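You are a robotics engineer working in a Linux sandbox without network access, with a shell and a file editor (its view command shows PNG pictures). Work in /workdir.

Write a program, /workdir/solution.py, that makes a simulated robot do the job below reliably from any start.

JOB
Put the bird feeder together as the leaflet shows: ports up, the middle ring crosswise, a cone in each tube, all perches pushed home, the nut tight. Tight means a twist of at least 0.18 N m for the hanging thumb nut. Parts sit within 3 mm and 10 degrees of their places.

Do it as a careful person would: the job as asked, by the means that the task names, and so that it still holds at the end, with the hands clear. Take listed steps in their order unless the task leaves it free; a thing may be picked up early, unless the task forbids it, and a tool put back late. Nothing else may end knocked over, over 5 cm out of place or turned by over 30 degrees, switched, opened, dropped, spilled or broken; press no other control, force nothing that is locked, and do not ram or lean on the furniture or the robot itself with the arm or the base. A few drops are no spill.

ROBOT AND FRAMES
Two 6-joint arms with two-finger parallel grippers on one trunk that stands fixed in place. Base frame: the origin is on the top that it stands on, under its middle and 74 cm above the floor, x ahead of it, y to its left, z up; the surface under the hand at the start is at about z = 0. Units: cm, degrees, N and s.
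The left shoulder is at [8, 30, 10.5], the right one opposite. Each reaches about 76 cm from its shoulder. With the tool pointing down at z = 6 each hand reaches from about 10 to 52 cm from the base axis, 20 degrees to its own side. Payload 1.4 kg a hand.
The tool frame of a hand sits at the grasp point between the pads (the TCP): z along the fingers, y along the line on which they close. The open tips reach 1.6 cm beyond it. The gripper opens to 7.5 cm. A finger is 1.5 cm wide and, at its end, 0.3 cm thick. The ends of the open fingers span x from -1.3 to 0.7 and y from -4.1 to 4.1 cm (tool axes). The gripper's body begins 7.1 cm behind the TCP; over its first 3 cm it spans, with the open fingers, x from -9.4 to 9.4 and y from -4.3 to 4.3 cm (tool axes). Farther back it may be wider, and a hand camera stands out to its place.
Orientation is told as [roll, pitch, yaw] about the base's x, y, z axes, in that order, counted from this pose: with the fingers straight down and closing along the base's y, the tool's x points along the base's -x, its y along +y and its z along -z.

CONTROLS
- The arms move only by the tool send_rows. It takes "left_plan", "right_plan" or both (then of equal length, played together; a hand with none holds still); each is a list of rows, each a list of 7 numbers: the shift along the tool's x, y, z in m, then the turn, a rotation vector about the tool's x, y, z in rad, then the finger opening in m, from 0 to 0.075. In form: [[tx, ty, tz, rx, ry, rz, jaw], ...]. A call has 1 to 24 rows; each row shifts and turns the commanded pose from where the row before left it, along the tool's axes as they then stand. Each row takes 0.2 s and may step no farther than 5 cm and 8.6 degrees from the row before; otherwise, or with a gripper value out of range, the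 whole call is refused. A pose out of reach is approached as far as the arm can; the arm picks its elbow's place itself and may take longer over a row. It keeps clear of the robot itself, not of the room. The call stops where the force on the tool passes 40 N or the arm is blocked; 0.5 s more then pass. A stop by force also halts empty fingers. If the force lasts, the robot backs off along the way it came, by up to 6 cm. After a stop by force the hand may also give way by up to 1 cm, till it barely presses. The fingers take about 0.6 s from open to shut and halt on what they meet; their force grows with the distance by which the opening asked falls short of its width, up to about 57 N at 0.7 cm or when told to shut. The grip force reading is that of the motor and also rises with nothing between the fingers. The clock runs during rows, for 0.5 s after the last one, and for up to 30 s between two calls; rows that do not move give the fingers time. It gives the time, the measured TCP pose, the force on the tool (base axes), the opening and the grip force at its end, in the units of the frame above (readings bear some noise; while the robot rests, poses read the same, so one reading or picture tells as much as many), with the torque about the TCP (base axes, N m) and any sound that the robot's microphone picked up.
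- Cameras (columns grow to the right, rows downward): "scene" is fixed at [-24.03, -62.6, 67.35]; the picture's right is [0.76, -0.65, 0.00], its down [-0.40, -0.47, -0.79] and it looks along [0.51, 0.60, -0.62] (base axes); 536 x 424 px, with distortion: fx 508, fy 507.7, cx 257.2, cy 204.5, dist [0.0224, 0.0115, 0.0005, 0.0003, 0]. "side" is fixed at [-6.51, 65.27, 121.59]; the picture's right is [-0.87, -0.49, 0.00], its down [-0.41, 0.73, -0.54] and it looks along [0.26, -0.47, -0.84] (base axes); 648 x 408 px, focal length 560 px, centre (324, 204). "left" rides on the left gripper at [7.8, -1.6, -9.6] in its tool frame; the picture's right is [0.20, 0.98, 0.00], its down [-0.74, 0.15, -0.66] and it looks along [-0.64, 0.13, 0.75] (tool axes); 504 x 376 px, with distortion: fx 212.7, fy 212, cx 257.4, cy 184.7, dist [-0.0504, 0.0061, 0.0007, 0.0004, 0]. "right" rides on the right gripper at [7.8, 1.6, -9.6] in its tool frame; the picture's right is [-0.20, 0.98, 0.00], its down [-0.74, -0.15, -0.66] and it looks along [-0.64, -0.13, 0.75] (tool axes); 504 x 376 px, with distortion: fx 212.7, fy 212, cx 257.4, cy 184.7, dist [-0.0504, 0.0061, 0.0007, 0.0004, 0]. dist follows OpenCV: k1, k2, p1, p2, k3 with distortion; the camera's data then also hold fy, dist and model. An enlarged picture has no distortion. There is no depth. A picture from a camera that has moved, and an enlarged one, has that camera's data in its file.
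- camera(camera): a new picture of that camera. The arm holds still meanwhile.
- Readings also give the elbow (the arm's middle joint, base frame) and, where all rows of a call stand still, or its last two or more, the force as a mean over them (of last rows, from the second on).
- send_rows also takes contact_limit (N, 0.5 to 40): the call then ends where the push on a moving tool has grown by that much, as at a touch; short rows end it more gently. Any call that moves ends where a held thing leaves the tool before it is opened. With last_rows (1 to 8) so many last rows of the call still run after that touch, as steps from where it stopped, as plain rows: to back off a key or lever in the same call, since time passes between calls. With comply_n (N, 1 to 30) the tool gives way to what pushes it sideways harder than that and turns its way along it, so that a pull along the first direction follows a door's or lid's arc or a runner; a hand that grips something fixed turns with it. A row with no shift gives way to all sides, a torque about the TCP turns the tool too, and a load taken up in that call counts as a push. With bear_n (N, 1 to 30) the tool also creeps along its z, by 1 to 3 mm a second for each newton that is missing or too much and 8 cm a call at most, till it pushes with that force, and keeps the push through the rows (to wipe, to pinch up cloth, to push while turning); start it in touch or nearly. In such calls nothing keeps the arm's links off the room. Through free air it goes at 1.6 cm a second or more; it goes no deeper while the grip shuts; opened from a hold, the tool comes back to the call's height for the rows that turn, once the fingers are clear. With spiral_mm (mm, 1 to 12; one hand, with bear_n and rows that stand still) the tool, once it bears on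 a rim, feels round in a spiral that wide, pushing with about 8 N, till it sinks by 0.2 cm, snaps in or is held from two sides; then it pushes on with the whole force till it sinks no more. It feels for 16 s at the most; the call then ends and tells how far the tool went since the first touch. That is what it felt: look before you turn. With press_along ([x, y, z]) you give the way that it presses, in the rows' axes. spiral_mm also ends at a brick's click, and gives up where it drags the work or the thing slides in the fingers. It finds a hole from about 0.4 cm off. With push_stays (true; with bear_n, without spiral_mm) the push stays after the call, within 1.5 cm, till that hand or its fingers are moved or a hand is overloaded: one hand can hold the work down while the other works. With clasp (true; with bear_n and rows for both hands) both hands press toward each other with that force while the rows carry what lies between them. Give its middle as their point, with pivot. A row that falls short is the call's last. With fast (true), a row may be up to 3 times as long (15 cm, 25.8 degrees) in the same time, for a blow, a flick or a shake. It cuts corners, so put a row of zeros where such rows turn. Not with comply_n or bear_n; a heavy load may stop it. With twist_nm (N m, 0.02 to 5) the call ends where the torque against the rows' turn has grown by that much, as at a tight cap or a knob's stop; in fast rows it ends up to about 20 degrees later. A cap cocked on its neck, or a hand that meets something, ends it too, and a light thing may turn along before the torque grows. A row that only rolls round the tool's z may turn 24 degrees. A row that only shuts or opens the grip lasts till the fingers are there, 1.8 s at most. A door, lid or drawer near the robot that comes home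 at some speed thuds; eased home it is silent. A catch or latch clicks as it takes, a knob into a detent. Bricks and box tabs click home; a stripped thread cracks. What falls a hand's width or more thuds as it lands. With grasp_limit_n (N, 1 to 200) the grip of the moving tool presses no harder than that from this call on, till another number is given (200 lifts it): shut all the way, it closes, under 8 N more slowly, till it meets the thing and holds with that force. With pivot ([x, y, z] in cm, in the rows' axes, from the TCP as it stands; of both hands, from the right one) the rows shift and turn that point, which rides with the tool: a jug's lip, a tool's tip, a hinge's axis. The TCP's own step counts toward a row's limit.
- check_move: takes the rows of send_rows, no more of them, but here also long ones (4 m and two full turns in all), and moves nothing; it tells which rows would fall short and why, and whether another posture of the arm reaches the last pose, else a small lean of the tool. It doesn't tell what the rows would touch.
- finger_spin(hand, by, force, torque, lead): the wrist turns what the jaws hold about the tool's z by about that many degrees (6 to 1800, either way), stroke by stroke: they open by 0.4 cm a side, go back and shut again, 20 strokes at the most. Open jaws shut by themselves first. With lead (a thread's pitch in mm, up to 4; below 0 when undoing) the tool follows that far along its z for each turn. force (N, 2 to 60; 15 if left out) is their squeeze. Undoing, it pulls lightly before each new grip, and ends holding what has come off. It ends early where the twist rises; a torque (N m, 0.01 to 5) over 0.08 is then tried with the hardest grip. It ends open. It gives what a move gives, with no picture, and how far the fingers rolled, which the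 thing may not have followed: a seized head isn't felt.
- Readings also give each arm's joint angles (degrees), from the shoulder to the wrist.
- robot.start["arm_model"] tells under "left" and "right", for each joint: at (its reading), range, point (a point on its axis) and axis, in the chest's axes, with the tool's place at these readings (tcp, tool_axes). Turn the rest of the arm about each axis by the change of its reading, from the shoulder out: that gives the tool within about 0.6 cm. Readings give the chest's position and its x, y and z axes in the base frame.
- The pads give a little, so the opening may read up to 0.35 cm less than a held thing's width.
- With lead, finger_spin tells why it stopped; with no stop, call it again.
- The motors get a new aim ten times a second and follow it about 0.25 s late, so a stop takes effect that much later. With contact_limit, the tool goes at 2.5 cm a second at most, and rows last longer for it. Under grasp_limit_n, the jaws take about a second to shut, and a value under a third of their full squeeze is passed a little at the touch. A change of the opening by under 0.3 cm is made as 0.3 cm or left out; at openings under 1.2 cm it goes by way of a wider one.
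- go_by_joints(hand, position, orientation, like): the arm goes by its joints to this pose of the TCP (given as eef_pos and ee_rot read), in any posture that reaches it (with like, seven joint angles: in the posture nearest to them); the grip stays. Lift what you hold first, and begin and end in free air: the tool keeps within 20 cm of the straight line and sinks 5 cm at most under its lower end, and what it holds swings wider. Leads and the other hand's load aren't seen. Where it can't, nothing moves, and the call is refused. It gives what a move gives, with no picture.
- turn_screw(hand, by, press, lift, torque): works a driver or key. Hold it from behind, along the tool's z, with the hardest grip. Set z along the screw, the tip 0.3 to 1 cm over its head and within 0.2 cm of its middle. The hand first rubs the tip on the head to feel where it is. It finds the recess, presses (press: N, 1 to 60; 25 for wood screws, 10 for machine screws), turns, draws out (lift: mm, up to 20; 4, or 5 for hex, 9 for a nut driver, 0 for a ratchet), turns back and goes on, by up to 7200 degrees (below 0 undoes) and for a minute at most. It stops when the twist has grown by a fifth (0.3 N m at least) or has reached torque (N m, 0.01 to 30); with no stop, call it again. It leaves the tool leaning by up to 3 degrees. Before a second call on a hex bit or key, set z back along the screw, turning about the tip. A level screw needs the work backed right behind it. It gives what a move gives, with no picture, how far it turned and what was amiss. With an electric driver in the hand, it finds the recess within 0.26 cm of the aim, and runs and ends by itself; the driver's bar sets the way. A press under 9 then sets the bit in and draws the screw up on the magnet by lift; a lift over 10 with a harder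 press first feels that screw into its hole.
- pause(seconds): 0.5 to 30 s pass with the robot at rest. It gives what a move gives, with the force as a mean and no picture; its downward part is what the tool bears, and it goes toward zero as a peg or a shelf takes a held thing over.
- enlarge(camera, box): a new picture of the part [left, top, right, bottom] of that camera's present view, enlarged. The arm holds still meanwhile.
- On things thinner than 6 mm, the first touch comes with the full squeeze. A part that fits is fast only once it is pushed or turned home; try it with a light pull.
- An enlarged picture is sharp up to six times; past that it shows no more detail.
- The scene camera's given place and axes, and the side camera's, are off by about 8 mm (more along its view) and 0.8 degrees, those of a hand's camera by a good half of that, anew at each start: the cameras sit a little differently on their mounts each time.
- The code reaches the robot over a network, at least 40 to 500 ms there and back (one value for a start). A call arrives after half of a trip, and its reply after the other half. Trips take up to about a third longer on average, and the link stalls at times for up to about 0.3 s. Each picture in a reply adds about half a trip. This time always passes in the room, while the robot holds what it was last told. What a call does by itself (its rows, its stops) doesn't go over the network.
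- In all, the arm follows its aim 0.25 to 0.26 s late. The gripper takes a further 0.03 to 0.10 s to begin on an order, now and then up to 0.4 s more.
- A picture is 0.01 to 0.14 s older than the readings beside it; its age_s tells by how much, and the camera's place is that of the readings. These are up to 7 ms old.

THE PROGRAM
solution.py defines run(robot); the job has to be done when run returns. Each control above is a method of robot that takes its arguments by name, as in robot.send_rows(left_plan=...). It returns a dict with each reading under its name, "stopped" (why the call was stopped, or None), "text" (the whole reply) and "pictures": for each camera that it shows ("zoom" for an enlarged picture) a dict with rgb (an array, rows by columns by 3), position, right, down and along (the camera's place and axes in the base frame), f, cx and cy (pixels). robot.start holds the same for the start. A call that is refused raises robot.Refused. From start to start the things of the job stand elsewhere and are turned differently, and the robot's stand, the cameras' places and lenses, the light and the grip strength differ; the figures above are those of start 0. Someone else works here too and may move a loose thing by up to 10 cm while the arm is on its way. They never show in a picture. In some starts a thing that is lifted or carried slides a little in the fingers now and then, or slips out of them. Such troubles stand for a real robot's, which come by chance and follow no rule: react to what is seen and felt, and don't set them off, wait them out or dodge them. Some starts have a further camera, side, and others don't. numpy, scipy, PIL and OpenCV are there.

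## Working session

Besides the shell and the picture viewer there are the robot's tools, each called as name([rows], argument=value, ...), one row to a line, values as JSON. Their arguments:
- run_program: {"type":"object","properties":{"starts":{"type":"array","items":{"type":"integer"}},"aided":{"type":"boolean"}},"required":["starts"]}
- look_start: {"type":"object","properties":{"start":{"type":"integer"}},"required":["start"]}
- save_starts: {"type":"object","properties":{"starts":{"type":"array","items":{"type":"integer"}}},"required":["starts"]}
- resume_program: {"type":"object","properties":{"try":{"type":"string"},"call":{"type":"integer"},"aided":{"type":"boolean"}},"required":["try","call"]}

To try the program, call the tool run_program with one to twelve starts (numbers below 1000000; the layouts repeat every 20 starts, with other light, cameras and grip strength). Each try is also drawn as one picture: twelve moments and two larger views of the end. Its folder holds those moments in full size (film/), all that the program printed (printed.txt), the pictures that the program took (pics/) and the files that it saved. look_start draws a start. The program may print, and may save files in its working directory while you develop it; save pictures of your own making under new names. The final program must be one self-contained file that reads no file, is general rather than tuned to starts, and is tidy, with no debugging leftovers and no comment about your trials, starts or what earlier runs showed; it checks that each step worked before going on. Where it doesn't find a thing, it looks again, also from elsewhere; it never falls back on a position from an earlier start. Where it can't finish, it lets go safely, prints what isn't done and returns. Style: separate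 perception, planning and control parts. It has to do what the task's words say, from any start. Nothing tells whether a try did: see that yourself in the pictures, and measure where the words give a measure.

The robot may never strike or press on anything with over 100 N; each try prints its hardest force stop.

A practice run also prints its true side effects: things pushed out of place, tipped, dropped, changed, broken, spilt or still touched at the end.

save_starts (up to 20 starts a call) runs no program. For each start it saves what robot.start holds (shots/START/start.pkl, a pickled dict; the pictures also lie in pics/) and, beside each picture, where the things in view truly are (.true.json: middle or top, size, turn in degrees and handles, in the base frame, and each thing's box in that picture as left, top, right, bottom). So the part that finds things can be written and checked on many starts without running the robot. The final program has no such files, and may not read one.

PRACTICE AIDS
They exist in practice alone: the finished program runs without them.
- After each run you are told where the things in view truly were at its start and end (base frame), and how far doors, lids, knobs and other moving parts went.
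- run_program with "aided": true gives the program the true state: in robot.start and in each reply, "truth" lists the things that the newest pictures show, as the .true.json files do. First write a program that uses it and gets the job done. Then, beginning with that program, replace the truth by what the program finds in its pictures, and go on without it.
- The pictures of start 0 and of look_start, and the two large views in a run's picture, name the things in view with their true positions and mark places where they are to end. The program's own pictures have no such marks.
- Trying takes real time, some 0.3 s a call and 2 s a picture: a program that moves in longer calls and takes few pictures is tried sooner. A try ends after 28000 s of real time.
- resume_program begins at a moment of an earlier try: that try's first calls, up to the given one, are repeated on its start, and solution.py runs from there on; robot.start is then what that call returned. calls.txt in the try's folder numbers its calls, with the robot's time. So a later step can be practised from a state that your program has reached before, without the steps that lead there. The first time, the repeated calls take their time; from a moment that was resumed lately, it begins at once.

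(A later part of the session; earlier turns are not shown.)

run_program(starts=[520,521,527,11,512,557,18,14,516,550,511,558], aided=true)

```text
start 520: the program ran to its end; ended at 1332 s after 1014 calls; force stops 0; side effects: none; picture: runs/048_start520/film.png
truly, at the start (base frame, cm): bird feeder base middle [31.0, -3.0, 12.4], turned -90.0 degrees; port ring middle [44.1, 35.0, 1.9], turned -90.0 degrees; yellow seed cone middle [44.1, 17.4, 1.7], turned -90.0 degrees; clear seed tube middle [44.1, 24.8, 2.3], turned -90.0 degrees; wooden perch middle [30.4, -27.3, 2.0], turned -90.0 degrees; wooden perch middle [30.4, -39.7, 2.0], turned -90.0 degrees; port ring middle [34.1, 35.0, 1.9], turned -90.0 degrees; yellow seed cone middle [34.1, 17.4, 1.7], turned -90.0 degrees; clear seed tube middle [34.1, 24.8, 2.3], turned -90.0 degrees; wooden perch middle [25.4, -27.3, 2.0], turned -90.0 degrees; wooden perch middle [25.4, -39.7, 2.0], turned -90.0 degrees; port ring middle [24.1, 35.0, 1.9], turned -90.0 degrees; yellow seed cone middle [24.1, 17.4, 1.7], turned -90.0 degrees; clear seed tube middle [24.1, 24.8, 2.3], turned -90.0 degrees; wooden perch middle [20.4, -27.3, 2.0], turned -90.0 degrees; wooden perch middle [20.4, -39.7, 2.0], turned -90.0 degrees
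truly, at the end (base frame, cm): bird feeder base middle [31.0, -3.0, 12.4], turned -90.0 degrees; port ring middle [41.2, 34.0, 1.9], turned -91.0 degrees; yellow seed cone middle [44.1, 17.4, 1.7], turned -90.0 degrees; clear seed tube middle [44.1, 24.8, 2.3], turned -90.0 degrees; wooden perch middle [30.4, -27.4, 2.0], turned -90.0 degrees; wooden perch middle [30.3, -39.8, 2.0], turned -90.0 degrees; port ring middle [34.1, 35.0, 1.9], turned -90.0 degrees; yellow seed cone middle [34.1, 17.4, 1.7], turned -90.0 degrees; clear seed tube middle [34.1, 24.8, 2.3], turned -90.0 degrees; wooden perch middle [25.4, -27.3, 2.0], turned -90.0 degrees; wooden perch middle [25.3, -39.7, 2.0], turned -90.0 degrees; port ring middle [24.1, 35.0, 1.9], turned -90.0 degrees; yellow seed cone middle [24.1, 17.4, 1.7], turned -90.0 degrees; clear seed tube middle [24.1, 24.8, 2.3], turned -90.0 degrees; wooden perch middle [20.4, -27.3, 2.0], turned -90.0 degrees; wooden perch middle [31.8, -6.7, 0.8], turned -136.0 degrees
== call 1011 trouble t=1326 real 2495
!! 337 no part that is needed next can be grasped
!! 691 no part that is needed next can be grasped
!! 849 no part that is needed next can be grasped
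!! 1011 the perch isn't where it was
 time.time()-DEV.t0>2500: raise KeyError('TIME')
                                 ^^^^^^^^^^^^^^^^^^^^^^
KeyError: 'TIME'

real 2501 cpu 357 calls 1014 pics 358

start 521: the program ran to its end; ended at 1350 s after 919 calls; force stops 0; side effects: none; picture: runs/048_start521/film.png
truly, at the start (base frame, cm): bird feeder base middle [31.0, -8.0, 12.4], turned -90.0 degrees; port ring middle [43.2, 30.2, 1.9], turned -92.0 degrees; yellow seed cone middle [42.7, 12.6, 1.7], turned -92.0 degrees; clear seed tube middle [42.9, 20.0, 2.3], turned -92.0 degrees; wooden perch middle [32.8, -36.6, 2.0], turned -96.0 degrees; wooden perch middle [31.5, -48.9, 2.0], turned -96.0 degrees; port ring middle [33.2, 30.5, 1.9], turned -92.0 degrees; yellow seed cone middle [32.7, 12.9, 1.7], turned -92.0 degrees; clear seed tube middle [32.9, 20.3, 2.3], turned -92.0 degrees; wooden perch middle [27.8, -36.1, 2.0], turned -96.0 degrees; wooden perch middle [26.5, -48.4, 2.0], turned -96.0 degrees; port ring middle [23.2, 30.8, 1.9], turned -92.0 degrees; yellow seed cone middle [22.7, 13.2, 1.7], turned -92.0 degrees; clear seed tube middle [22.9, 20.6, 2.3], turned -92.0 degrees; wooden perch middle [22.8, -35.6, 2.0], turned -96.0 degrees; wooden perch middle [21.6, -47.9, 2.0], turned -96.0 degrees
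truly, at the end (base frame, cm): bird feeder base middle [31.0, -8.0, 12.4], turned -90.0 degrees; port ring middle [43.2, 30.2, 1.9], turned -92.0 degrees; yellow seed cone middle [42.7, 12.6, 1.7], turned -92.0 degrees; clear seed tube middle [42.9, 20.0, 2.3], turned -92.0 degrees; wooden perch middle [33.4, -31.7, 1.8], turned -95.0 degrees; wooden perch middle [31.7, -49.0, 2.0], turned -96.0 degrees; port ring middle [19.6, 2.9, 1.5], turned 6.0 degrees; yellow seed cone middle [32.7, 12.9, 1.7], turned -92.0 degrees; clear seed tube middle [32.9, 20.3, 2.3], turned -92.0 degrees; wooden perch middle [28.1, -36.1, 2.0], turned -96.0 degrees; wooden perch middle [26.7, -48.4, 2.0], turned -96.0 degrees; port ring middle [23.2, 30.8, 1.9], turned -92.0 degrees; yellow seed cone middle [22.7, 13.2, 1.7], turned -92.0 degrees; clear seed tube middle [42.7, 2.5, 1.9], turned -120.0 degrees; wooden perch middle [23.1, -35.6, 2.0], turned -96.0 degrees; wooden perch middle [21.8, -47.9, 2.0], turned -96.0 degrees
== call 744 dropped nut t=1100 real 1986
  -0.08]
   down 0.05 5.4 [-0.01  0.05  0.06]
   down -0.1 8.9 [0.06 0.14 0.17]
tube:195:0 ring:366:0 perch:542:0 nut:744:0
real 2433 cpu 340 calls 919 pics 284

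start 527: the program ran to its end; ended at 1251 s after 917 calls; force stops 0; side effects: none; picture: runs/048_start527/film.png
truly, at the start (base frame, cm): bird feeder base middle [31.0, -3.0, 12.4], turned -90.0 degrees; port ring middle [44.5, 34.7, 1.9], turned -90.0 degrees; yellow seed cone middle [44.5, 17.1, 1.7], turned -90.0 degrees; clear seed tube middle [44.5, 24.5, 2.3], turned -90.0 degrees; wooden perch middle [31.6, -27.3, 2.0], turned -90.0 degrees; wooden perch middle [31.6, -39.7, 2.0], turned -90.0 degrees; port ring middle [34.5, 34.7, 1.9], turned -90.0 degrees; yellow seed cone middle [34.5, 17.1, 1.7], turned -90.0 degrees; clear seed tube middle [34.5, 24.5, 2.3], turned -90.0 degrees; wooden perch middle [26.6, -27.3, 2.0], turned -90.0 degrees; wooden perch middle [26.6, -39.7, 2.0], turned -90.0 degrees; port ring middle [24.5, 34.7, 1.9], turned -90.0 degrees; yellow seed cone middle [24.5, 17.1, 1.7], turned -90.0 degrees; clear seed tube middle [24.5, 24.5, 2.3], turned -90.0 degrees; wooden perch middle [21.6, -27.3, 2.0], turned -90.0 degrees; wooden perch middle [21.6, -39.7, 2.0], turned -90.0 degrees
truly, at the end (base frame, cm): bird feeder base middle [31.0, -3.0, 12.4], turned -90.0 degrees; port ring middle [44.5, 34.7, 1.9], turned -90.0 degrees; yellow seed cone middle [44.5, 17.1, 1.7], turned -90.0 degrees; clear seed tube middle [44.5, 24.5, 2.3], turned -90.0 degrees; wooden perch middle [31.6, -27.3, 2.0], turned -90.0 degrees; wooden perch middle [31.6, -39.7, 2.0], turned -90.0 degrees; port ring middle [34.5, 34.7, 1.9], turned -90.0 degrees; yellow seed cone middle [34.5, 17.1, 1.7], turned -90.0 degrees; clear seed tube middle [34.5, 24.5, 2.3], turned -90.0 degrees; wooden perch middle [26.6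, -27.2, 2.0], turned -90.0 degrees; wooden perch middle [26.6, -39.7, 2.0], turned -90.0 degrees; port ring middle [24.5, 34.7, 1.9], turned -90.0 degrees; yellow seed cone middle [24.5, 17.1, 1.7], turned -90.0 degrees; clear seed tube middle [43.1, 4.6, 1.9], turned -45.0 degrees; wooden perch middle [21.6, -27.2, 2.0], turned -90.0 degrees; wooden perch middle [21.6, -39.6, 2.0], turned -90.0 degrees
== call 714 dropped nut t=970 real 2024
 _time.time()-DEV.t0>2500: raise KeyError('TIME')
                                 ^^^^^^^^^^^^^^^^^^^^^^
KeyError: 'TIME'

real 2501 cpu 406 calls 917 pics 284

start 11: the program ran to its end; ended at 1195 s after 793 calls; force stops 0; side effects: none; picture: runs/048_start11/film.png
truly, at the start (base frame, cm): bird feeder base middle [31.0, -8.0, 12.4], turned -90.0 degrees; port ring middle [44.1, 30.6, 1.9], turned -90.0 degrees; yellow seed cone middle [44.0, 13.0, 1.7], turned -90.0 degrees; clear seed tube middle [44.1, 20.4, 2.3], turned -90.0 degrees; wooden perch middle [29.4, -36.2, 2.0], turned -83.0 degrees; wooden perch middle [30.9, -48.5, 2.0], turned -83.0 degrees; port ring middle [34.1, 30.7, 1.9], turned -90.0 degrees; yellow seed cone middle [34.0, 13.1, 1.7], turned -90.0 degrees; clear seed tube middle [34.1, 20.5, 2.3], turned -90.0 degrees; wooden perch middle [24.4, -36.8, 2.0], turned -83.0 degrees; wooden perch middle [26.0, -49.1, 2.0], turned -83.0 degrees; port ring middle [24.1, 30.7, 1.9], turned -90.0 degrees; yellow seed cone middle [24.0, 13.1, 1.7], turned -90.0 degrees; clear seed tube middle [24.1, 20.5, 2.3], turned -90.0 degrees; wooden perch middle [19.4, -37.4, 2.0], turned -83.0 degrees; wooden perch middle [21.0, -49.7, 2.0], turned -83.0 degrees
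truly, at the end (base frame, cm): bird feeder base middle [31.0, -8.0, 12.4], turned -90.0 degrees; port ring middle [44.1, 30.6, 1.9], turned -90.0 degrees; yellow seed cone middle [38.9, 3.0, 1.2], turned 127.0 degrees; clear seed tube middle [44.1, 20.4, 2.3], turned -90.0 degrees; wooden perch middle [29.4, -36.2, 2.0], turned -83.0 degrees; wooden perch middle [30.9, -48.5, 2.0], turned -83.0 degrees; port ring middle [32.9, 29.7, 1.9], turned 54.0 degrees; yellow seed cone middle [34.0, 13.1, 1.7], turned -90.0 degrees; clear seed tube middle [34.1, 20.5, 2.3], turned -90.0 degrees; wooden perch middle [24.4, -36.8, 2.0], turned -83.0 degrees; wooden perch middle [26.0, -49.1, 2.0], turned -83.0 degrees; port ring middle [24.1, 30.7, 1.9], turned -90.0 degrees; yellow seed cone middle [24.0, 13.1, 1.7], turned -90.0 degrees; clear seed tube middle [24.1, 20.5, 2.3], turned -90.0 degrees; wooden perch middle [19.4, -37.4, 2.0], turned -83.0 degrees; wooden perch middle [21.0, -49.7, 2.0], turned -83.0 degrees
== call 624 dropped ring t=929 real 1887
!! 380 no way to take the cone to the rod
!! 494 no way to take the cone to the rod
!! 541 the fingers missed the cone
!! 591 the fingers missed the cone
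 1.0 [-0.11 -0.    0.03]
   down 0.05 5.4 [-0.1  -0.01  0.06]
   down -0.1 8.1 [-0.1  -0.05  0.17]
cone:170:FAIL ring:624:0
real 2360 cpu 333 calls 793 pics 252

start 512: the program ran to its end; ended at 1229 s after 789 calls; force stops 0; side effects: none; picture: runs/048_start512/film.png
truly, at the start (base frame, cm): bird feeder base middle [31.0, -8.0, 12.4], turned -90.0 degrees; port ring middle [42.7, 30.7, 1.9], turned -91.0 degrees; yellow seed cone middle [42.5, 13.1, 1.7], turned -91.0 degrees; clear seed tube middle [42.6, 20.5, 2.3], turned -91.0 degrees; wooden perch middle [31.6, -32.3, 2.0], turned -90.0 degrees; wooden perch middle [31.6, -44.7, 2.0], turned -90.0 degrees; port ring middle [32.7, 30.8, 1.9], turned -91.0 degrees; yellow seed cone middle [32.5, 13.2, 1.7], turned -91.0 degrees; clear seed tube middle [32.6, 20.6, 2.3], turned -91.0 degrees; wooden perch middle [26.6, -32.3, 2.0], turned -90.0 degrees; wooden perch middle [26.6, -44.7, 2.0], turned -90.0 degrees; port ring middle [22.7, 31.0, 1.9], turned -91.0 degrees; yellow seed cone middle [22.5, 13.4, 1.7], turned -91.0 degrees; clear seed tube middle [22.6, 20.8, 2.3], turned -91.0 degrees; wooden perch middle [21.6, -32.3, 2.0], turned -90.0 degrees; wooden perch middle [21.6, -44.7, 2.0], turned -90.0 degrees
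truly, at the end (base frame, cm): bird feeder base middle [31.0, -8.0, 12.4], turned -90.0 degrees; port ring middle [42.7, 30.7, 1.9], turned -91.0 degrees; yellow seed cone middle [42.5, 13.1, 1.7], turned -91.0 degrees; clear seed tube middle [42.6, 20.5, 2.3], turned -91.0 degrees; wooden perch middle [31.6, -32.3, 2.0], turned -90.0 degrees; wooden perch middle [31.6, -44.7, 2.0], turned -90.0 degrees; port ring middle [32.7, 30.8, 1.9], turned -91.0 degrees; yellow seed cone middle [32.5, 13.2, 1.7], turned -91.0 degrees; clear seed tube middle [32.6, 20.6, 2.3], turned -91.0 degrees; wooden perch middle [26.6, -32.3, 2.0], turned -90.0 degrees; wooden perch middle [26.6, -44.7, 2.0], turned -90.0 degrees; port ring middle [22.7, 31.0, 1.9], turned -91.0 degrees; yellow seed cone middle [22.5, 13.4, 1.7], turned -91.0 degrees; clear seed tube middle [22.6, 20.8, 2.3], turned -91.0 degrees; wooden perch middle [21.6, -32.3, 2.0], turned -90.0 degrees; wooden perch middle [21.6, -44.7, 2.0], turned -90.0 degrees
== call 623 dropped nut t=979 real 1799
!! 385 the nut isn't where it was
  down 0.25 1.6 [ 0.11 -0.01 -0.09]
   down 0.05 5.7 [0.12 0.1  0.06]
   down -0.1 6.7 [0.11 0.11 0.16]
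nut:226:1 nut:623:0
real 2212 cpu 291 calls 789 pics 258

start 557: the program ran to its end; ended at 1259 s after 959 calls; force stops 0; side effects: none; picture: runs/048_start557/film.png
truly, at the start (base frame, cm): bird feeder base middle [31.0, -8.0, 12.4], turned -90.0 degrees; port ring middle [42.4, 30.8, 1.9], turned -89.0 degrees; yellow seed cone middle [42.8, 13.2, 1.7], turned -89.0 degrees; clear seed tube middle [42.7, 20.6, 2.3], turned -89.0 degrees; wooden perch middle [32.9, -36.8, 2.0], turned -89.0 degrees; wooden perch middle [33.2, -49.2, 2.0], turned -89.0 degrees; port ring middle [32.5, 30.6, 1.9], turned -89.0 degrees; yellow seed cone middle [32.8, 13.0, 1.7], turned -89.0 degrees; clear seed tube middle [32.7, 20.4, 2.3], turned -89.0 degrees; wooden perch middle [27.9, -37.0, 2.0], turned -89.0 degrees; wooden perch middle [28.2, -49.4, 2.0], turned -89.0 degrees; port ring middle [22.5, 30.4, 1.9], turned -89.0 degrees; yellow seed cone middle [22.8, 12.8, 1.7], turned -89.0 degrees; clear seed tube middle [22.7, 20.2, 2.3], turned -89.0 degrees; wooden perch middle [22.9, -37.1, 2.0], turned -89.0 degrees; wooden perch middle [23.2, -49.5, 2.0], turned -89.0 degrees
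truly, at the end (base frame, cm): bird feeder base middle [31.0, -8.0, 12.4], turned -90.0 degrees; port ring middle [42.4, 30.8, 1.9], turned -89.0 degrees; yellow seed cone middle [42.8, 13.2, 1.7], turned -89.0 degrees; clear seed tube middle [42.7, 20.6, 2.3], turned -89.0 degrees; wooden perch middle [32.9, -36.8, 2.0], turned -89.0 degrees; wooden perch middle [33.2, -49.2, 2.0], turned -89.0 degrees; port ring middle [47.3, -4.7, 1.5], turned 61.0 degrees; yellow seed cone middle [32.8, 13.0, 1.7], turned -89.0 degrees; clear seed tube middle [32.7, 20.4, 2.3], turned -89.0 degrees; wooden perch middle [27.9, -37.0, 2.0], turned -89.0 degrees; wooden perch middle [28.2, -49.4, 2.0], turned -89.0 degrees; port ring middle [22.5, 30.4, 1.9], turned -89.0 degrees; yellow seed cone middle [22.8, 12.8, 1.7], turned -89.0 degrees; clear seed tube middle [22.7, 20.2, 2.3], turned -89.0 degrees; wooden perch middle [22.9, -37.1, 2.0], turned -89.0 degrees; wooden perch middle [23.2, -49.5, 2.0], turned -89.0 degrees
== call 740 trouble t=952 real 1857
!! 740 no part that is needed next can be grasped
  [ 0.    0.03 -0.01]
   down 0.05 4.6 [0.   0.04 0.14]
   down -0.1 7.0 [ 0.03 -0.02  0.27]
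ring:180:0 nut:371:0 nut:598:1
real 2415 cpu 353 calls 959 pics 332

start 18: the program ran to its end; ended at 1208 s after 890 calls; force stops 0; side effects: bf tube0 is still touched; picture: runs/048_start18/film.png
truly, at the start (base frame, cm): bird feeder base middle [26.0, -3.0, 12.4], turned -90.0 degrees; port ring middle [39.5, 34.7, 1.9], turned -90.0 degrees; yellow seed cone middle [39.5, 17.1, 1.7], turned -90.0 degrees; clear seed tube middle [39.5, 24.5, 2.3], turned -90.0 degrees; wooden perch middle [26.6, -27.3, 2.0], turned -90.0 degrees; wooden perch middle [26.6, -39.7, 2.0], turned -90.0 degrees; port ring middle [29.5, 34.7, 1.9], turned -90.0 degrees; yellow seed cone middle [29.5, 17.1, 1.7], turned -90.0 degrees; clear seed tube middle [29.5, 24.5, 2.3], turned -90.0 degrees; wooden perch middle [21.6, -27.3, 2.0], turned -90.0 degrees; wooden perch middle [21.6, -39.7, 2.0], turned -90.0 degrees; port ring middle [19.5, 34.7, 1.9], turned -90.0 degrees; yellow seed cone middle [19.5, 17.1, 1.7], turned -90.0 degrees; clear seed tube middle [19.5, 24.5, 2.3], turned -90.0 degrees; wooden perch middle [16.6, -27.3, 2.0], turned -90.0 degrees; wooden perch middle [16.6, -39.7, 2.0], turned -90.0 degrees
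truly, at the end (base frame, cm): bird feeder base middle [26.0, -3.0, 12.4], turned -90.0 degrees; port ring middle [39.5, 34.7, 1.9], turned -90.0 degrees; yellow seed cone middle [39.5, 17.1, 1.7], turned -90.0 degrees; clear seed tube middle [10.0, 11.4, 6.4], turned -4.0 degrees; wooden perch middle [26.6, -27.3, 2.0], turned -90.0 degrees; wooden perch middle [26.6, -39.7, 2.0], turned -90.0 degrees; port ring middle [40.0, 6.4, 1.5], turned 30.0 degrees; yellow seed cone middle [29.5, 17.1, 1.7], turned -90.0 degrees; clear seed tube middle [29.5, 24.5, 2.3], turned -90.0 degrees; wooden perch middle [21.6, -27.3, 2.0], turned -90.0 degrees; wooden perch middle [21.6, -39.7, 2.0], turned -90.0 degrees; port ring middle [19.5, 34.7, 1.9], turned -90.0 degrees; yellow seed cone middle [19.5, 17.1, 1.7], turned -90.0 degrees; clear seed tube middle [19.5, 24.5, 2.3], turned -90.0 degrees; wooden perch middle [16.6, -27.3, 2.0], turned -90.0 degrees; wooden perch middle [16.6, -39.7, 2.0], turned -90.0 degrees
== call 746 dropped tube t=993 real 1916
!! 338 the nut isn't where it was
 _time.time()-DEV.t0>2500: raise KeyError('TIME')
                                 ^^^^^^^^^^^^^^^^^^^^^^
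KeyError: 'TIME'

real 2510 cpu 449 calls 890 pics 294

start 14: the program ran to its end; ended at 1219 s after 766 calls; force stops 0; side effects: none; picture: runs/048_start14/film.png
truly, at the start (base frame, cm): bird feeder base middle [26.0, -3.0, 12.4], turned -90.0 degrees; port ring middle [39.5, 34.7, 1.9], turned -90.0 degrees; yellow seed cone middle [39.5, 17.1, 1.7], turned -90.0 degrees; clear seed tube middle [39.5, 24.5, 2.3], turned -90.0 degrees; wooden perch middle [26.9, -30.6, 2.0], turned -90.0 degrees; wooden perch middle [26.9, -43.0, 2.0], turned -90.0 degrees; port ring middle [29.5, 34.7, 1.9], turned -90.0 degrees; yellow seed cone middle [29.5, 17.1, 1.7], turned -90.0 degrees; clear seed tube middle [29.5, 24.5, 2.3], turned -90.0 degrees; wooden perch middle [21.9, -30.6, 2.0], turned -90.0 degrees; wooden perch middle [21.9, -43.0, 2.0], turned -90.0 degrees; port ring middle [19.5, 34.7, 1.9], turned -90.0 degrees; yellow seed cone middle [19.5, 17.1, 1.7], turned -90.0 degrees; clear seed tube middle [19.5, 24.5, 2.3], turned -90.0 degrees; wooden perch middle [16.9, -30.6, 2.0], turned -90.0 degrees; wooden perch middle [16.9, -43.0, 2.0], turned -90.0 degrees
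truly, at the end (base frame, cm): bird feeder base middle [26.0, -3.0, 12.4], turned -90.0 degrees; port ring middle [39.5, 34.7, 1.9], turned -90.0 degrees; yellow seed cone middle [39.5, 17.1, 1.7], turned -90.0 degrees; clear seed tube middle [39.5, 24.5, 2.3], turned -90.0 degrees; wooden perch middle [26.9, -30.6, 2.0], turned -90.0 degrees; wooden perch middle [27.0, -43.0, 2.0], turned -90.0 degrees; port ring middle [29.5, 34.7, 1.9], turned -90.0 degrees; yellow seed cone middle [29.5, 17.1, 1.7], turned -90.0 degrees; clear seed tube middle [29.5, 24.5, 2.3], turned -90.0 degrees; wooden perch middle [22.4, -37.1, 0.8], turned -83.0 degrees; wooden perch middle [22.0, -43.0, 2.0], turned -90.0 degrees; port ring middle [19.5, 34.7, 1.9], turned -90.0 degrees; yellow seed cone middle [19.5, 17.1, 1.7], turned -90.0 degrees; clear seed tube middle [19.5, 24.5, 2.3], turned -90.0 degrees; wooden perch middle [16.9, -30.6, 2.0], turned -90.0 degrees; wooden perch middle [17.0, -43.0, 2.0], turned -90.0 degrees
== call 597 dropped nut t=946 real 1813
  [ 0.02  0.02 -0.11]
   down 0.25 5.9 [0.03 0.02 0.07]
   down 0.05 11.0 [0.06 0.05 0.23]
washer:206:0 nut:384:0 nut:597:0
real 2307 cpu 313 calls 766 pics 239

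start 516: the program ran to its end; ended at 1542 s after 892 calls; force stops 0; side effects: none; picture: runs/048_start516/film.png
truly, at the start (base frame, cm): bird feeder base middle [31.0, -3.0, 12.4], turned -90.0 degrees; port ring middle [44.5, 34.7, 1.9], turned -90.0 degrees; yellow seed cone middle [44.5, 17.1, 1.7], turned -90.0 degrees; clear seed tube middle [44.5, 24.5, 2.3], turned -90.0 degrees; wooden perch middle [31.6, -27.3, 2.0], turned -90.0 degrees; wooden perch middle [31.6, -39.7, 2.0], turned -90.0 degrees; port ring middle [34.5, 34.7, 1.9], turned -90.0 degrees; yellow seed cone middle [34.5, 17.1, 1.7], turned -90.0 degrees; clear seed tube middle [34.5, 24.5, 2.3], turned -90.0 degrees; wooden perch middle [26.6, -27.3, 2.0], turned -90.0 degrees; wooden perch middle [26.6, -39.7, 2.0], turned -90.0 degrees; port ring middle [24.5, 34.7, 1.9], turned -90.0 degrees; yellow seed cone middle [24.5, 17.1, 1.7], turned -90.0 degrees; clear seed tube middle [24.5, 24.5, 2.3], turned -90.0 degrees; wooden perch middle [21.6, -27.3, 2.0], turned -90.0 degrees; wooden perch middle [21.6, -39.7, 2.0], turned -90.0 degrees
truly, at the end (base frame, cm): bird feeder base middle [31.0, -3.0, 12.4], turned -90.0 degrees; port ring middle [44.5, 34.7, 1.9], turned -90.0 degrees; yellow seed cone middle [44.5, 17.1, 1.7], turned -90.0 degrees; clear seed tube middle [44.5, 24.5, 2.3], turned -90.0 degrees; wooden perch middle [31.7, -27.3, 2.0], turned -90.0 degrees; wooden perch middle [31.6, -39.7, 2.0], turned -90.0 degrees; port ring middle [34.5, 34.7, 1.9], turned -90.0 degrees; yellow seed cone middle [34.5, 17.1, 1.7], turned -90.0 degrees; clear seed tube middle [34.5, 24.5, 2.3], turned -90.0 degrees; wooden perch middle [24.4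, -14.5, 0.4], turned -8.0 degrees; wooden perch middle [26.6, -39.7, 2.0], turned -90.0 degrees; port ring middle [24.5, 34.7, 1.9], turned -90.0 degrees; yellow seed cone middle [24.5, 17.1, 1.7], turned -90.0 degrees; clear seed tube middle [24.5, 24.5, 2.3], turned -90.0 degrees; wooden perch middle [21.6, -27.3, 2.0], turned -90.0 degrees; wooden perch middle [21.6, -39.7, 2.0], turned -90.0 degrees
== call 678 dropped perch t=1182 real 1895
!! 651 UNFOUND
 0.2 [-0.05 -0.01 -0.  ]
   down 0.05 0.5 [ 0.02 -0.01  0.04]
   down -0.1 3.1 [-0.    0.04  0.09]
nut:177:FAIL perch:678:0
real 2416 cpu 272 calls 892 pics 292

start 550: the program ran to its end; ended at 1075 s after 800 calls; force stops 0; side effects: none; picture: runs/048_start550/film.png
truly, at the start (base frame, cm): bird feeder base middle [26.0, -3.0, 12.4], turned -90.0 degrees; port ring middle [39.5, 34.7, 1.9], turned -90.0 degrees; yellow seed cone middle [39.5, 17.1, 1.7], turned -90.0 degrees; clear seed tube middle [39.5, 24.5, 2.3], turned -90.0 degrees; wooden perch middle [26.6, -27.3, 2.0], turned -90.0 degrees; wooden perch middle [26.6, -39.7, 2.0], turned -90.0 degrees; port ring middle [29.5, 34.7, 1.9], turned -90.0 degrees; yellow seed cone middle [29.5, 17.1, 1.7], turned -90.0 degrees; clear seed tube middle [29.5, 24.5, 2.3], turned -90.0 degrees; wooden perch middle [21.6, -27.3, 2.0], turned -90.0 degrees; wooden perch middle [21.6, -39.7, 2.0], turned -90.0 degrees; port ring middle [19.5, 34.7, 1.9], turned -90.0 degrees; yellow seed cone middle [19.5, 17.1, 1.7], turned -90.0 degrees; clear seed tube middle [19.5, 24.5, 2.3], turned -90.0 degrees; wooden perch middle [16.6, -27.3, 2.0], turned -90.0 degrees; wooden perch middle [16.6, -39.7, 2.0], turned -90.0 degrees
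truly, at the end (base frame, cm): bird feeder base middle [26.0, -3.0, 12.4], turned -90.0 degrees; port ring middle [39.5, 34.7, 1.9], turned -90.0 degrees; yellow seed cone middle [39.5, 17.1, 1.7], turned -90.0 degrees; clear seed tube middle [39.5, 24.5, 2.3], turned -90.0 degrees; wooden perch middle [26.8, -27.0, 2.0], turned -90.0 degrees; wooden perch middle [35.4, -40.4, 0.8], turned 21.0 degrees; port ring middle [29.5, 34.7, 1.9], turned -90.0 degrees; yellow seed cone middle [29.5, 17.1, 1.7], turned -90.0 degrees; clear seed tube middle [29.5, 24.5, 2.3], turned -90.0 degrees; wooden perch middle [21.8, -27.0, 2.0], turned -90.0 degrees; wooden perch middle [21.8, -39.4, 2.0], turned -90.0 degrees; port ring middle [19.5, 34.7, 1.9], turned -90.0 degrees; yellow seed cone middle [19.5, 17.1, 1.7], turned -90.0 degrees; clear seed tube middle [19.5, 24.5, 2.3], turned -90.0 degrees; wooden perch middle [16.8, -27.0, 2.0], turned -90.0 degrees; wooden perch middle [16.8, -39.4, 2.0], turned -90.0 degrees
== call 593 dropped nut t=772 real 1618
 .04  0.07  0.03]
   down 0.05 0.5 [-0.    0.01  0.14]
   down -0.1 3.6 [-0.    0.    0.27]
nut:234:0 perch:422:0 nut:593:0
real 2222 cpu 335 calls 800 pics 250

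start 511: the program ran to its end; ended at 1268 s after 691 calls; force stops 0; side effects: none; picture: runs/048_start511/film.png
truly, at the start (base frame, cm): bird feeder base middle [31.0, -8.0, 12.4], turned -90.0 degrees; port ring middle [44.1, 30.6, 1.9], turned -90.0 degrees; yellow seed cone middle [44.0, 13.0, 1.7], turned -90.0 degrees; clear seed tube middle [44.1, 20.4, 2.3], turned -90.0 degrees; wooden perch middle [29.4, -36.2, 2.0], turned -83.0 degrees; wooden perch middle [30.9, -48.5, 2.0], turned -83.0 degrees; port ring middle [34.1, 30.7, 1.9], turned -90.0 degrees; yellow seed cone middle [34.0, 13.1, 1.7], turned -90.0 degrees; clear seed tube middle [34.1, 20.5, 2.3], turned -90.0 degrees; wooden perch middle [24.4, -36.8, 2.0], turned -83.0 degrees; wooden perch middle [26.0, -49.1, 2.0], turned -83.0 degrees; port ring middle [24.1, 30.7, 1.9], turned -90.0 degrees; yellow seed cone middle [24.0, 13.1, 1.7], turned -90.0 degrees; clear seed tube middle [24.1, 20.5, 2.3], turned -90.0 degrees; wooden perch middle [19.4, -37.4, 2.0], turned -83.0 degrees; wooden perch middle [21.0, -49.7, 2.0], turned -83.0 degrees
truly, at the end (base frame, cm): bird feeder base middle [27.9, -5.0, 12.4], turned -89.0 degrees; port ring middle [44.1, 30.6, 1.9], turned -90.0 degrees; yellow seed cone middle [43.8, 4.2, 1.3], turned -121.0 degrees; clear seed tube middle [44.1, 20.4, 2.3], turned -90.0 degrees; wooden perch middle [11.5, -0.9, 0.9], turned -146.0 degrees; wooden perch middle [30.8, -48.5, 2.0], turned -83.0 degrees; port ring middle [16.5, 2.5, 1.5], turned 34.0 degrees; yellow seed cone middle [34.0, 13.1, 1.7], turned -90.0 degrees; clear seed tube middle [34.1, 20.5, 2.3], turned -90.0 degrees; wooden perch middle [24.3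, -36.8, 2.0], turned -83.0 degrees; wooden perch middle [25.9, -49.1, 2.0], turned -83.0 degrees; port ring middle [24.1, 30.7, 1.9], turned -90.0 degrees; yellow seed cone middle [24.0, 13.1, 1.7], turned -90.0 degrees; clear seed tube middle [24.1, 20.5, 2.3], turned -90.0 degrees; wooden perch middle [19.4, -37.4, 2.0], turned -83.0 degrees; wooden perch middle [21.5, 5.9, 0.8], turned 34.0 degrees
== call 472 dropped ring t=850 real 1792
 _time.time()-DEV.t0>2500: raise KeyError('TIME')
                                 ^^^^^^^^^^^^^^^^^^^^^^
KeyError: 'TIME'

real 2508 cpu 338 calls 691 pics 227

start 558: the program ran to its end; ended at 1140 s after 749 calls; force stops 0; side effects: none; picture: runs/048_start558/film.png
truly, at the start (base frame, cm): bird feeder base middle [26.0, -3.0, 12.4], turned -90.0 degrees; port ring middle [39.5, 34.7, 1.9], turned -90.0 degrees; yellow seed cone middle [39.5, 17.1, 1.7], turned -90.0 degrees; clear seed tube middle [39.5, 24.5, 2.3], turned -90.0 degrees; wooden perch middle [26.6, -27.3, 2.0], turned -90.0 degrees; wooden perch middle [26.6, -39.7, 2.0], turned -90.0 degrees; port ring middle [29.5, 34.7, 1.9], turned -90.0 degrees; yellow seed cone middle [29.5, 17.1, 1.7], turned -90.0 degrees; clear seed tube middle [29.5, 24.5, 2.3], turned -90.0 degrees; wooden perch middle [21.6, -27.3, 2.0], turned -90.0 degrees; wooden perch middle [21.6, -39.7, 2.0], turned -90.0 degrees; port ring middle [19.5, 34.7, 1.9], turned -90.0 degrees; yellow seed cone middle [19.5, 17.1, 1.7], turned -90.0 degrees; clear seed tube middle [19.5, 24.5, 2.3], turned -90.0 degrees; wooden perch middle [16.6, -27.3, 2.0], turned -90.0 degrees; wooden perch middle [16.6, -39.7, 2.0], turned -90.0 degrees
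truly, at the end (base frame, cm): bird feeder base middle [26.0, -3.0, 12.4], turned -90.0 degrees; port ring middle [39.7, 35.0, 1.9], turned -89.0 degrees; yellow seed cone middle [39.5, 17.1, 1.7], turned -90.0 degrees; clear seed tube middle [39.5, 24.5, 2.3], turned -90.0 degrees; wooden perch middle [26.5, -27.3, 2.0], turned -90.0 degrees; wooden perch middle [22.3, -12.8, 4.3], turned -173.0 degrees; port ring middle [28.0, -11.6, 2.8], turned 7.0 degrees; yellow seed cone middle [29.5, 17.1, 1.7], turned -90.0 degrees; clear seed tube middle [29.5, 24.5, 2.3], turned -90.0 degrees; wooden perch middle [21.5, -27.3, 2.0], turned -90.0 degrees; wooden perch middle [33.9, -11.6, 1.2], turned -176.0 degrees; port ring middle [19.5, 34.7, 1.9], turned -90.0 degrees; yellow seed cone middle [19.5, 17.1, 1.7], turned -90.0 degrees; clear seed tube middle [19.5, 24.5, 2.3], turned -90.0 degrees; wooden perch middle [16.5, -27.2, 2.0], turned -90.0 degrees; wooden perch middle [16.5, -39.6, 2.0], turned -90.0 degrees
== call 634 trouble t=1002 real 2301
!! 634 no part that is needed next can be grasped
 _time.time()-DEV.t0>2500: raise KeyError('TIME')
                                 ^^^^^^^^^^^^^^^^^^^^^^
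KeyError: 'TIME'

real 2500 cpu 364 calls 749 pics 253
```

```bash
cd /workdir; for s in 520 521 527 11 512 557 18 14 516 550 511 558; do echo "== $s $(grep -h BASE runs/048_start$s/dev.txt | cut -c1-70) $(grep -h 'align' runs/048_start$s/dev.txt | cut -c10-20 | tr '\n' ' ')"; grep -hE "RESULT|NOW|!!|DROP" runs/048_start$s/dev.txt | cut -c1-100; done
```

```text
== 520 BASE [31.88 -1.16 12.35] [[31.0, -3.0, 12.4]] scene 0.11  scene 0.42  
DROP at [ 31.43 -14.25  28.93]
!! 337 no part that is needed next can be grasped
RESULT washer:204:1 328
DROP at [ 27.15 -12.19  25.35]
   NOW wooden perch [31.8, -6.7, 0.8] -136.0 21
!! 691 no part that is needed next can be grasped
!! 849 no part that is needed next can be grasped
!! 1011 the perch isn't where it was
== 521 BASE [31.18 -8.69 12.35] [[31.0, -8.0, 12.4]] scene 0.15  scene 0.11  
DROP at [22.28 16.93  9.38]
   NOW clear seed tube [21.6, 17.9, 2.3] -95.0 0
RESULT tube:195:0 143
DROP at end [25.03 18.72 14.57]
   NOW port ring [25.3, 19.2, 1.9] 177.0 0
RESULT ring:366:0 147
DROP at [ 33.79 -29.36  11.73]
   NOW wooden perch [33.3, -31.9, 1.8] -96.0 79
RESULT perch:542:0 141
DROP at [ 31.46 -21.76   8.81]
   NOW copper hood [44.1, -38.5, 2.2] -96.0 0
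RESULT nut:744:0 155
== 527 BASE [29.4  -3.54 12.35] [[31.0, -3.0, 12.4]] scene 0.12  scene 0.33  
DROP at [ 45.33 -33.72  12.46]
RESULT nut:173:0 143
DROP at [24.85  9.37 18.31]
RESULT tube:349:0 148
DROP at end [ 29.11 -14.36  29.02]
RESULT washer:538:0 140
DROP at [ 42.78 -36.33  10.64]
RESULT nut:714:0 184
== 11 BASE [30.73 -7.76 12.35] [[31.0, -8.0, 12.4]] scene 0.15  scene 0.5 [ 
DROP at [39.21  8.33 13.68]
   NOW yellow seed cone [39.5, 5.4, 1.2] 19.0 103
!! 380 no way to take the cone to the rod
!! 494 no way to take the cone to the rod
!! 541 the fingers missed the cone
!! 591 the fingers missed the cone
RESULT cone:170:FAIL 421
DROP at [30.86 29.69 10.28]
   NOW port ring [32.0, 30.1, 1.9] -63.0 0
RESULT ring:624:0 150
== 512 BASE [29.7  -8.04 12.35] [[31.0, -8.0, 12.4]] scene 0.1 [ scene 0.23  
DROP at [ 24.1  -18.33   9.45]
!! 385 the nut isn't where it was
RESULT nut:226:1 358
DROP at end [ 29.07 -16.1   28.52]
RESULT nut:623:0 146
== 557 BASE [29.88 -7.68 12.35] [[31.0, -8.0, 12.4]] scene 0.13  scene 0.47  
DROP at end [41.42  4.59 22.79]
   NOW port ring [50.7, -4.3, 1.5] 12.0 0
RESULT ring:180:0 154
DROP at [ 47.11 -39.17  17.01]
RESULT nut:371:0 184
DROP at [ 23.84 -15.41   9.91]
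!! 740 no part that is needed next can be grasped
RESULT nut:598:1 342
== 18 BASE [25.5  -2.6  12.35] [[26.0, -3.0, 12.4]] scene 0.14  scene 0.27  
DROP at [34.75 27.24 13.71]
   NOW clear seed tube [40.3, 22.8, 2.3] -93.0 0
   NOW port ring [34.6, 28.9, 1.9] 1.0 0
RESULT ring:178:0 137
!! 338 the nut isn't where it was 
DROP at end [ 24.88 -14.7   28.23]
RESULT nut:555:0 158
DROP at [28.32 10.18 25.81]
== 14 BASE [27.95 -4.57 12.35] [[26.0, -3.0, 12.4]] scene 0.11  scene 0.22  
DROP at end [27.72  5.19 28.66]
RESULT washer:206:0 139
DROP at [ 41.95 -36.09  14.66]
RESULT nut:384:0 163
DROP at end [ 27.39 -18.24  28.66]
   NOW wooden perch [22.4, -37.1, 0.8] -83.0 115
RESULT nut:597:0 142
== 516 BASE [29.69 -2.68 12.35] [[31.0, -3.0, 12.4]] scene 0.16  scene 0.47  
DROP at [ 36.16 -23.48  22.94]
!! 651 UNFOUND
RESULT nut:177:FAIL 474
DROP at [ 31.24 -24.35  10.27]
   NOW wooden perch [27.9, -26.4, 0.8] -90.0 36
RESULT perch:678:0 191
== 550 BASE [26.04 -3.58 12.35] [[26.0, -3.0, 12.4]] scene 0.21  scene 0.41  
DROP at [24.78  7.87 11.38]
RESULT nut:234:0 152
DROP at [ 33.07 -29.81   9.55]
   NOW wooden perch [29.4, -32.8, 0.8] -59.0 108
RESULT perch:422:0 133
DROP at [34.2  -1.05 15.87]
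RESULT nut:593:0 189
== 511 BASE [28.01 -5.75 12.35] [[27.9, -5.0, 12.4]] scene 0.1 [ scene 0.18  
DROP at [41.22  9.92 10.57]
   NOW yellow seed cone [42.8, 12.0, 1.7] -95.0 0
RESULT cone:169:0 129
DROP at [17.24 -7.37 11.4 ]
   NOW wooden perch [14.0, -11.0, 0.9] -108.0 107
   NOW port ring [15.9, -5.2, 1.5] 73.0 0
   NOW wooden perch [17.7, 0.6, 0.8] 72.0 60
== 558 BASE [25.6  -3.19 12.35] [[26.0, -3.0, 12.4]] scene 0.13  scene 0.41  
DROP at [35.38 27.52 10.3 ]
   NOW port ring [34.9, 30.6, 1.9] -96.0 0
RESULT ring:176:0 143
DROP at end [ 24.38 -14.21  30.24]
   NOW wooden perch [22.3, -12.8, 4.3] -173.0 149
   NOW port ring [28.0, -11.6, 2.8] 7.0 90
   NOW wooden perch [33.9, -11.6, 1.2] -176.0 166
!! 634 no part that is needed next can be grasped
```

```bash
cd /workdir; sed -n '/DROP at \[39.21/,/RESULT cone/p' runs/048_start11/dev.txt | grep -vE "down |stack|yaw \[|ways" | cut -c1-170 | head -70; echo ======; sed -n '/DROP at \[ 36.16/,/RESULT nut/p' runs/048_start516/dev.txt | cut -c1-220 | head -30; echo =====; sed -n '/DROP at \[ 24.1 /,/RESULT nut/p' runs/048_start512/dev.txt | grep -vE "down |stack|yaw \[|ways"| cut -c1-200 | head -30; echo ====; grep -n "moved\|thud\|heard\|sound" runs/048_start511/dev.txt runs/048_start516/dev.txt | head; sed -n 1,30p runs/048_start511/dev.txt | grep -v ^dish | cut -c1-150 | head
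```

```text
DROP at [39.21  8.33 13.68]
== call 170 dropped cone t=241 real 502
   NOW yellow seed cone [39.5, 5.4, 1.2] 19.0 103
   lying roof [-0.08 -0.04 -0.22 -0.05 -0.05 -0.52] 0.84/0.88
   lying ring [-0.04  0.11  0.04  0.03  0.14 -0.15] 0.60/0.96
   perch? 0.04 0.0
   perch? 0.02 0.34
   lying ring [-0.06  0.09  0.18  0.16  0.07 -0.12] 0.58/0.95
   perch? 0.04 0.0
   perch? 0.02 0.29
   lying ring [-0.1  -0.02  0.13 -0.02  0.02  0.73] 0.57/0.95
   perch? 0.05 0.0
   perch? 0.04 0.37
   lying cone [-0.05  0.06 -0.13  0.01 -0.03 -2.49] 0.79/0.65
   lying cone [-0.11  0.09 -0.21  0.11  0.06  1.03] 0.77/0.67
   lying perch [-0.05  0.04 -0.1  -0.02  0.01  0.03] 0.89/0.82
   lying perch [-0.04 -0.05 -0.05 -0.02 -0.    0.09] 0.90/0.83
   lying perch [-0.01  0.04 -0.03 -0.01  0.01 -0.08] 0.85/0.86
   lying perch [-0.03 -0.04 -0.05 -0.04 -0.01 -0.21] 0.87/0.82
   lying perch [-0.05  0.    0.07  0.01  0.   -0.06] 0.86/0.73
   lying perch [-0.03  0.04 -0.02 -0.   -0.02 -0.42] 0.90/0.79
   lying nut [ 0.08  0.01 -0.01 -0.08 -0.01  0.09] 0.61/0.61
   lying washer [-0.08 -0.01 -0.12 -0.05 -0.03 -0.13] 0.77/0.86
   lying tube [-0.08  0.01 -0.04 -0.18 -0.05 -0.86] 0.56/1.00
   lying tube [-0.15  0.09 -0.08 -0.04  0.11 -4.37] 0.56/1.00
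   lying tube [ 0.02 -0.02 -0.16  0.17  0.29  0.74] 0.51/1.00
  seek cone 0.22/0.70(38.9 5.2 1.15; 1.00)
  seek cone 0.61/0.91(39.2 5.6 1.05; -0.22)
   lost []
   handiest left 0.0 -54
   fetch left 0.81
   lying cone [-0.   -0.07  0.12  0.11 -0.   -0.39] 0.62/0.85
   held cone [ 0.35  0.06 -0.07  0.15 -0.41  0.66] 0.68/0.60 1.78
   climb staging_place [0. 0. 0. 0.] [ 42. -60. -15.  30.]
   climb staging_place [0. 0. 0. 0.] [ 29.  22. -19. 182.]
   climb staging_place [0. 0. 0. 0.] [ 24.   6. -12. 160.]
   climb staging_place [0. 0. 0. 0.] [ 18.  -7. -41. 210.]
   climb staging_place [0. 0. 0. 0.] [ 49. -30.  39.  15.]
   climb spare_place [4.84 4.79 4.78 4.75] [ 39.   5. 103.   0.]
   held cone [ 0.   -0.   -0.   -0.25  0.07  0.34] 0.72/0.67 1.78
   handiest right 0.0 36
   fetch left 0.76
   lying cone [ 0.1  -0.25  0.14 -0.04  0.13  1.15] 0.63/0.90
   held cone [ 0.48  0.01 -0.2  -0.15  1.36 -0.55] 0.70/0.61 1.78
   climb staging_place [0. 0. 0. 0.] [ 39.   1. -20. 328.]
   climb staging_place [0. 0. 0. 0.] [ 28. -27. -51. 188.]
   climb staging_place [0. 0. 0. 0.] [ 43.  21. -47.  87.]
   climb staging_place [0. 0. 0. 0.] [ 33.  -4. -18.   5.]
   climb staging_place [0 0 0 0] [ 40.   9. -56. 354.]
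   climb spare_place [4.92 4.97 4.94 4.94] [ 39.   4. 345.   0.]
   held cone [-0.01  0.    0.02 -0.44  0.31 -0.18] 0.67/0.62 1.78
   handiest right 0.0 42
   fetch left 0.77
   lying cone [ 0.18 -0.    0.03  0.   -0.01 -1.21] 0.66/0.89
   held cone [ 0.4   0.02 -0.24 -0.26  0.15 -0.54] 0.72/0.65 1.78
   climb staging_place [0. 0. 0. 0.] [ 17.  22. -52.  83.]
   climb staging_place [0. 0. 0. 0.] [ 46.  12.  47. 116.]
   climb staging_place [0. 0. 0. 0.] [36. 36.  7.  4.]
   climb staging_place [0. 0. 0. 0.] [ 23. -15.  -4. 215.]
   climb staging_place [0. 0. 0. 0.] [ 15. -56.  25.  33.]
   climb spare_place [4.84 4.76 4.85 4.78] [38.  5.  8.  0.]
   held cone [ 0.    0.   -0.    0.04 -0.03  0.03] 0.73/0.66 1.78
   handiest left 0.0 -54
   fetch left 0.77
   lying cone [ 0.01 -0.06  0.14  0.   -0.01 -0.44] 0.63/0.90
   held cone [ 0.47  0.01 -0.14 -0.28 -0.36 -0.69] 0.73/0.67 1.78
   climb staging_place [0. 0. 0. 0.] [ 42. -52.  45.  35.]
   climb staging_place [0. 0. 0. 0.] [ 33.   8. -26. 212.]
   climb staging_place [0. 0. 0. 0.] [ 22.  -0. -46. 240.]
   climb staging_place [0. 0. 0. 0.] [ 32. -14. -21.   3.]
======
DROP at [ 36.16 -23.48  22.94]
== call 177 dropped nut t=326 real 642
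   lying roof [-0.    0.05 -0.24 -0.17 -0.08  0.25] 0.85/0.91
   lying ring [0.04 0.04 0.07 0.01 0.04 0.6 ] 0.57/0.94
   perch? 0.05 0.0
   perch? 0.03 0.38
   lying ring [ 0.05 -0.05  0.1  -0.03  0.05  0.29] 0.59/0.95
   perch? 0.02 0.0
   perch? 0.02 0.36
   lying ring [ 0.   -0.01  0.11  0.16  0.04 -0.76] 0.52/0.93
   perch? 0.02 0.0
   perch? 0.03 0.38
   lying cone [ 0.05  0.08 -0.11 -0.02 -0.12  0.44] 0.78/0.66
   lying cone [-0.06 -0.07 -0.03 -0.01 -0.07  0.89] 0.71/0.64
   lying cone [ 0.01  0.02 -0.04  0.09 -0.   -0.45] 0.74/0.64
   lying perch [-0.03 -0.02 -0.01  0.08  0.   -0.01] 0.91/0.78
   lying perch [-0.03  0.    0.06  0.11  0.02 -0.04] 0.88/0.78
   lying perch [-0.02  0.01 -0.01  0.1  -0.01  0.11] 0.92/0.76
   lying perch [-0.    0.    0.03  0.08 -0.01 -0.16] 0.90/0.80
   lying perch [-0.03  0.01  0.09  0.08 -0.01 -0.04] 0.91/0.79
   lying perch [-0.06 -0.03  0.08  0.1  -0.   -0.23] 0.89/0.74
   lying washer [-0.06 -0.05 -0.1  -0.02  0.04  0.74] 0.84/0.94
   lying tube [ 0.09 -0.01 -0.05 -0.06 -0.16  0.22] 0.54/1.00
   lying tube [ 0.06 -0.01 -0.15 -0.06  0.11 -2.5 ] 0.49/1.00
   lying tube [-0.03 -0.14 -0.18  0.17 -0.3   4.98] 0.45/1.00
  seek nut 
  seek nut 
   lost ['nut']
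   lying roof [ 0.08 -0.05 -0.26 -0.08 -0.05  0.93] 0.86/0.92
   lying ring [-0.09 -0.03 -0.08  0.04  0.   -0.46] 0.58/0.97
=====
DROP at [ 24.1  -18.33   9.45]
== call 226 dropped nut t=356 real 723
   lying roof [ 0.01  0.02 -0.29  0.06  0.09  0.09] 0.88/0.89
   lying ring [-0.06  0.01  0.12  0.1   0.07  0.62] 0.59/0.97
   perch? 0.02 0.0
   perch? 0.03 0.42
   lying ring [-0.06  0.03  0.21  0.12  0.12  0.06] 0.55/0.96
   perch? 0.02 0.0
   perch? 0.03 0.39
   lying ring [-0.04  0.02  0.13 -0.03  0.04  0.05] 0.61/0.97
   perch? 0.07 0.0
   perch? 0.06 0.4
   lying cone [-0.09  0.09 -0.13 -0.09  0.01 -0.59] 0.74/0.63
   lying cone [-0.07  0.   -0.06 -0.02 -0.02 -1.21] 0.77/0.64
   lying cone [-0.03  0.05 -0.13  0.01  0.16  1.05] 0.73/0.65
   lying perch [-0.06 -0.04 -0.02 -0.01 -0.   -0.24] 0.88/0.77
   lying perch [-0.01 -0.03 -0.03  0.12  0.   -0.11] 0.89/0.79
   lying perch [-0.03 -0.01 -0.06  0.1  -0.01 -0.08] 0.91/0.86
   lying perch [ 0.03  0.04 -0.03  0.04  0.   -0.14] 0.89/0.83
   lying perch [ 0.04 -0.03  0.04  0.06 -0.01 -0.17] 0.89/0.83
   lying perch [ 0.03  0.01 -0.06  0.11 -0.01 -0.03] 0.87/0.78
   lying washer [-0.03 -0.01 -0.06 -0.   -0.02  0.55] 0.82/0.80
   lying tube [ 0.    0.09  0.05 -0.04 -0.23  0.22] 0.56/1.00
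   lying tube [-0.12  0.02  0.03  0.23  0.15  0.93] 0.43/1.00
   lying tube [-0.08  0.03 -0.16  0.09  0.04 -2.  ] 0.52/1.00
  seek nut 0.56/0.82(30.5 -16.3 1.43; 0.01)
   lost []
   climb lookout [0.69 0.7  0.65 0.67] [  6.  -7.   1. -69.   0. -10.  10.  25.]
   climb lookout [0.52 0.48 0.5  0.51] [  5.   4.   6.  18.  27.  -3. -32.  26.]
   resting [(-84, 90, 0.72, 0.62), (96, 90, 0.5, 0.11), (-84, 90, 0.73, 0.64), (-84, 90, 0.73, 0.63)]
====
runs/048_start516/dev.txt:44:   [172] right heard: thud
   align scene 0.1 [ 0.5 -8.   0. ]
cal 201 0.039 [0.07 0.01 0.02 0.01 0.04 0.04] 
   [-0.1   0.6  -0.52 -0.39  0.   -2.25] [-0.47  0.08  0.06] [ 0.39 -0.4   0.02] [ 0.17 -0.57 -0.05] 
   [ 0.45 -0.07  0.18 -0.58  0.54  3.57] [ 0.13 -0.21 -0.7 ] [0.16 0.28 0.05] [ 0.47 -1.04 -0.05]
  base [28.05 -5.39 -0.21] 0.49
leaflet 2504 2343 [56.73 -9.55  0.  ] [ 0.5  -0.01  0.86] -17.57045559369232 15.857517522547397
  seek roof 0.84/0.88(41.1 -36.2 1.79; 1.00)
  seek ring 0.58/0.97(44.4 30.2 1.89; 1.00) 0.55/0.95(34.4 30.3 1.93; 1.00) 0.52/0.93(24.3 30.4 1.92; 1.00)
   perch? 0.03 0.0
   perch? 0.03 0.45
```

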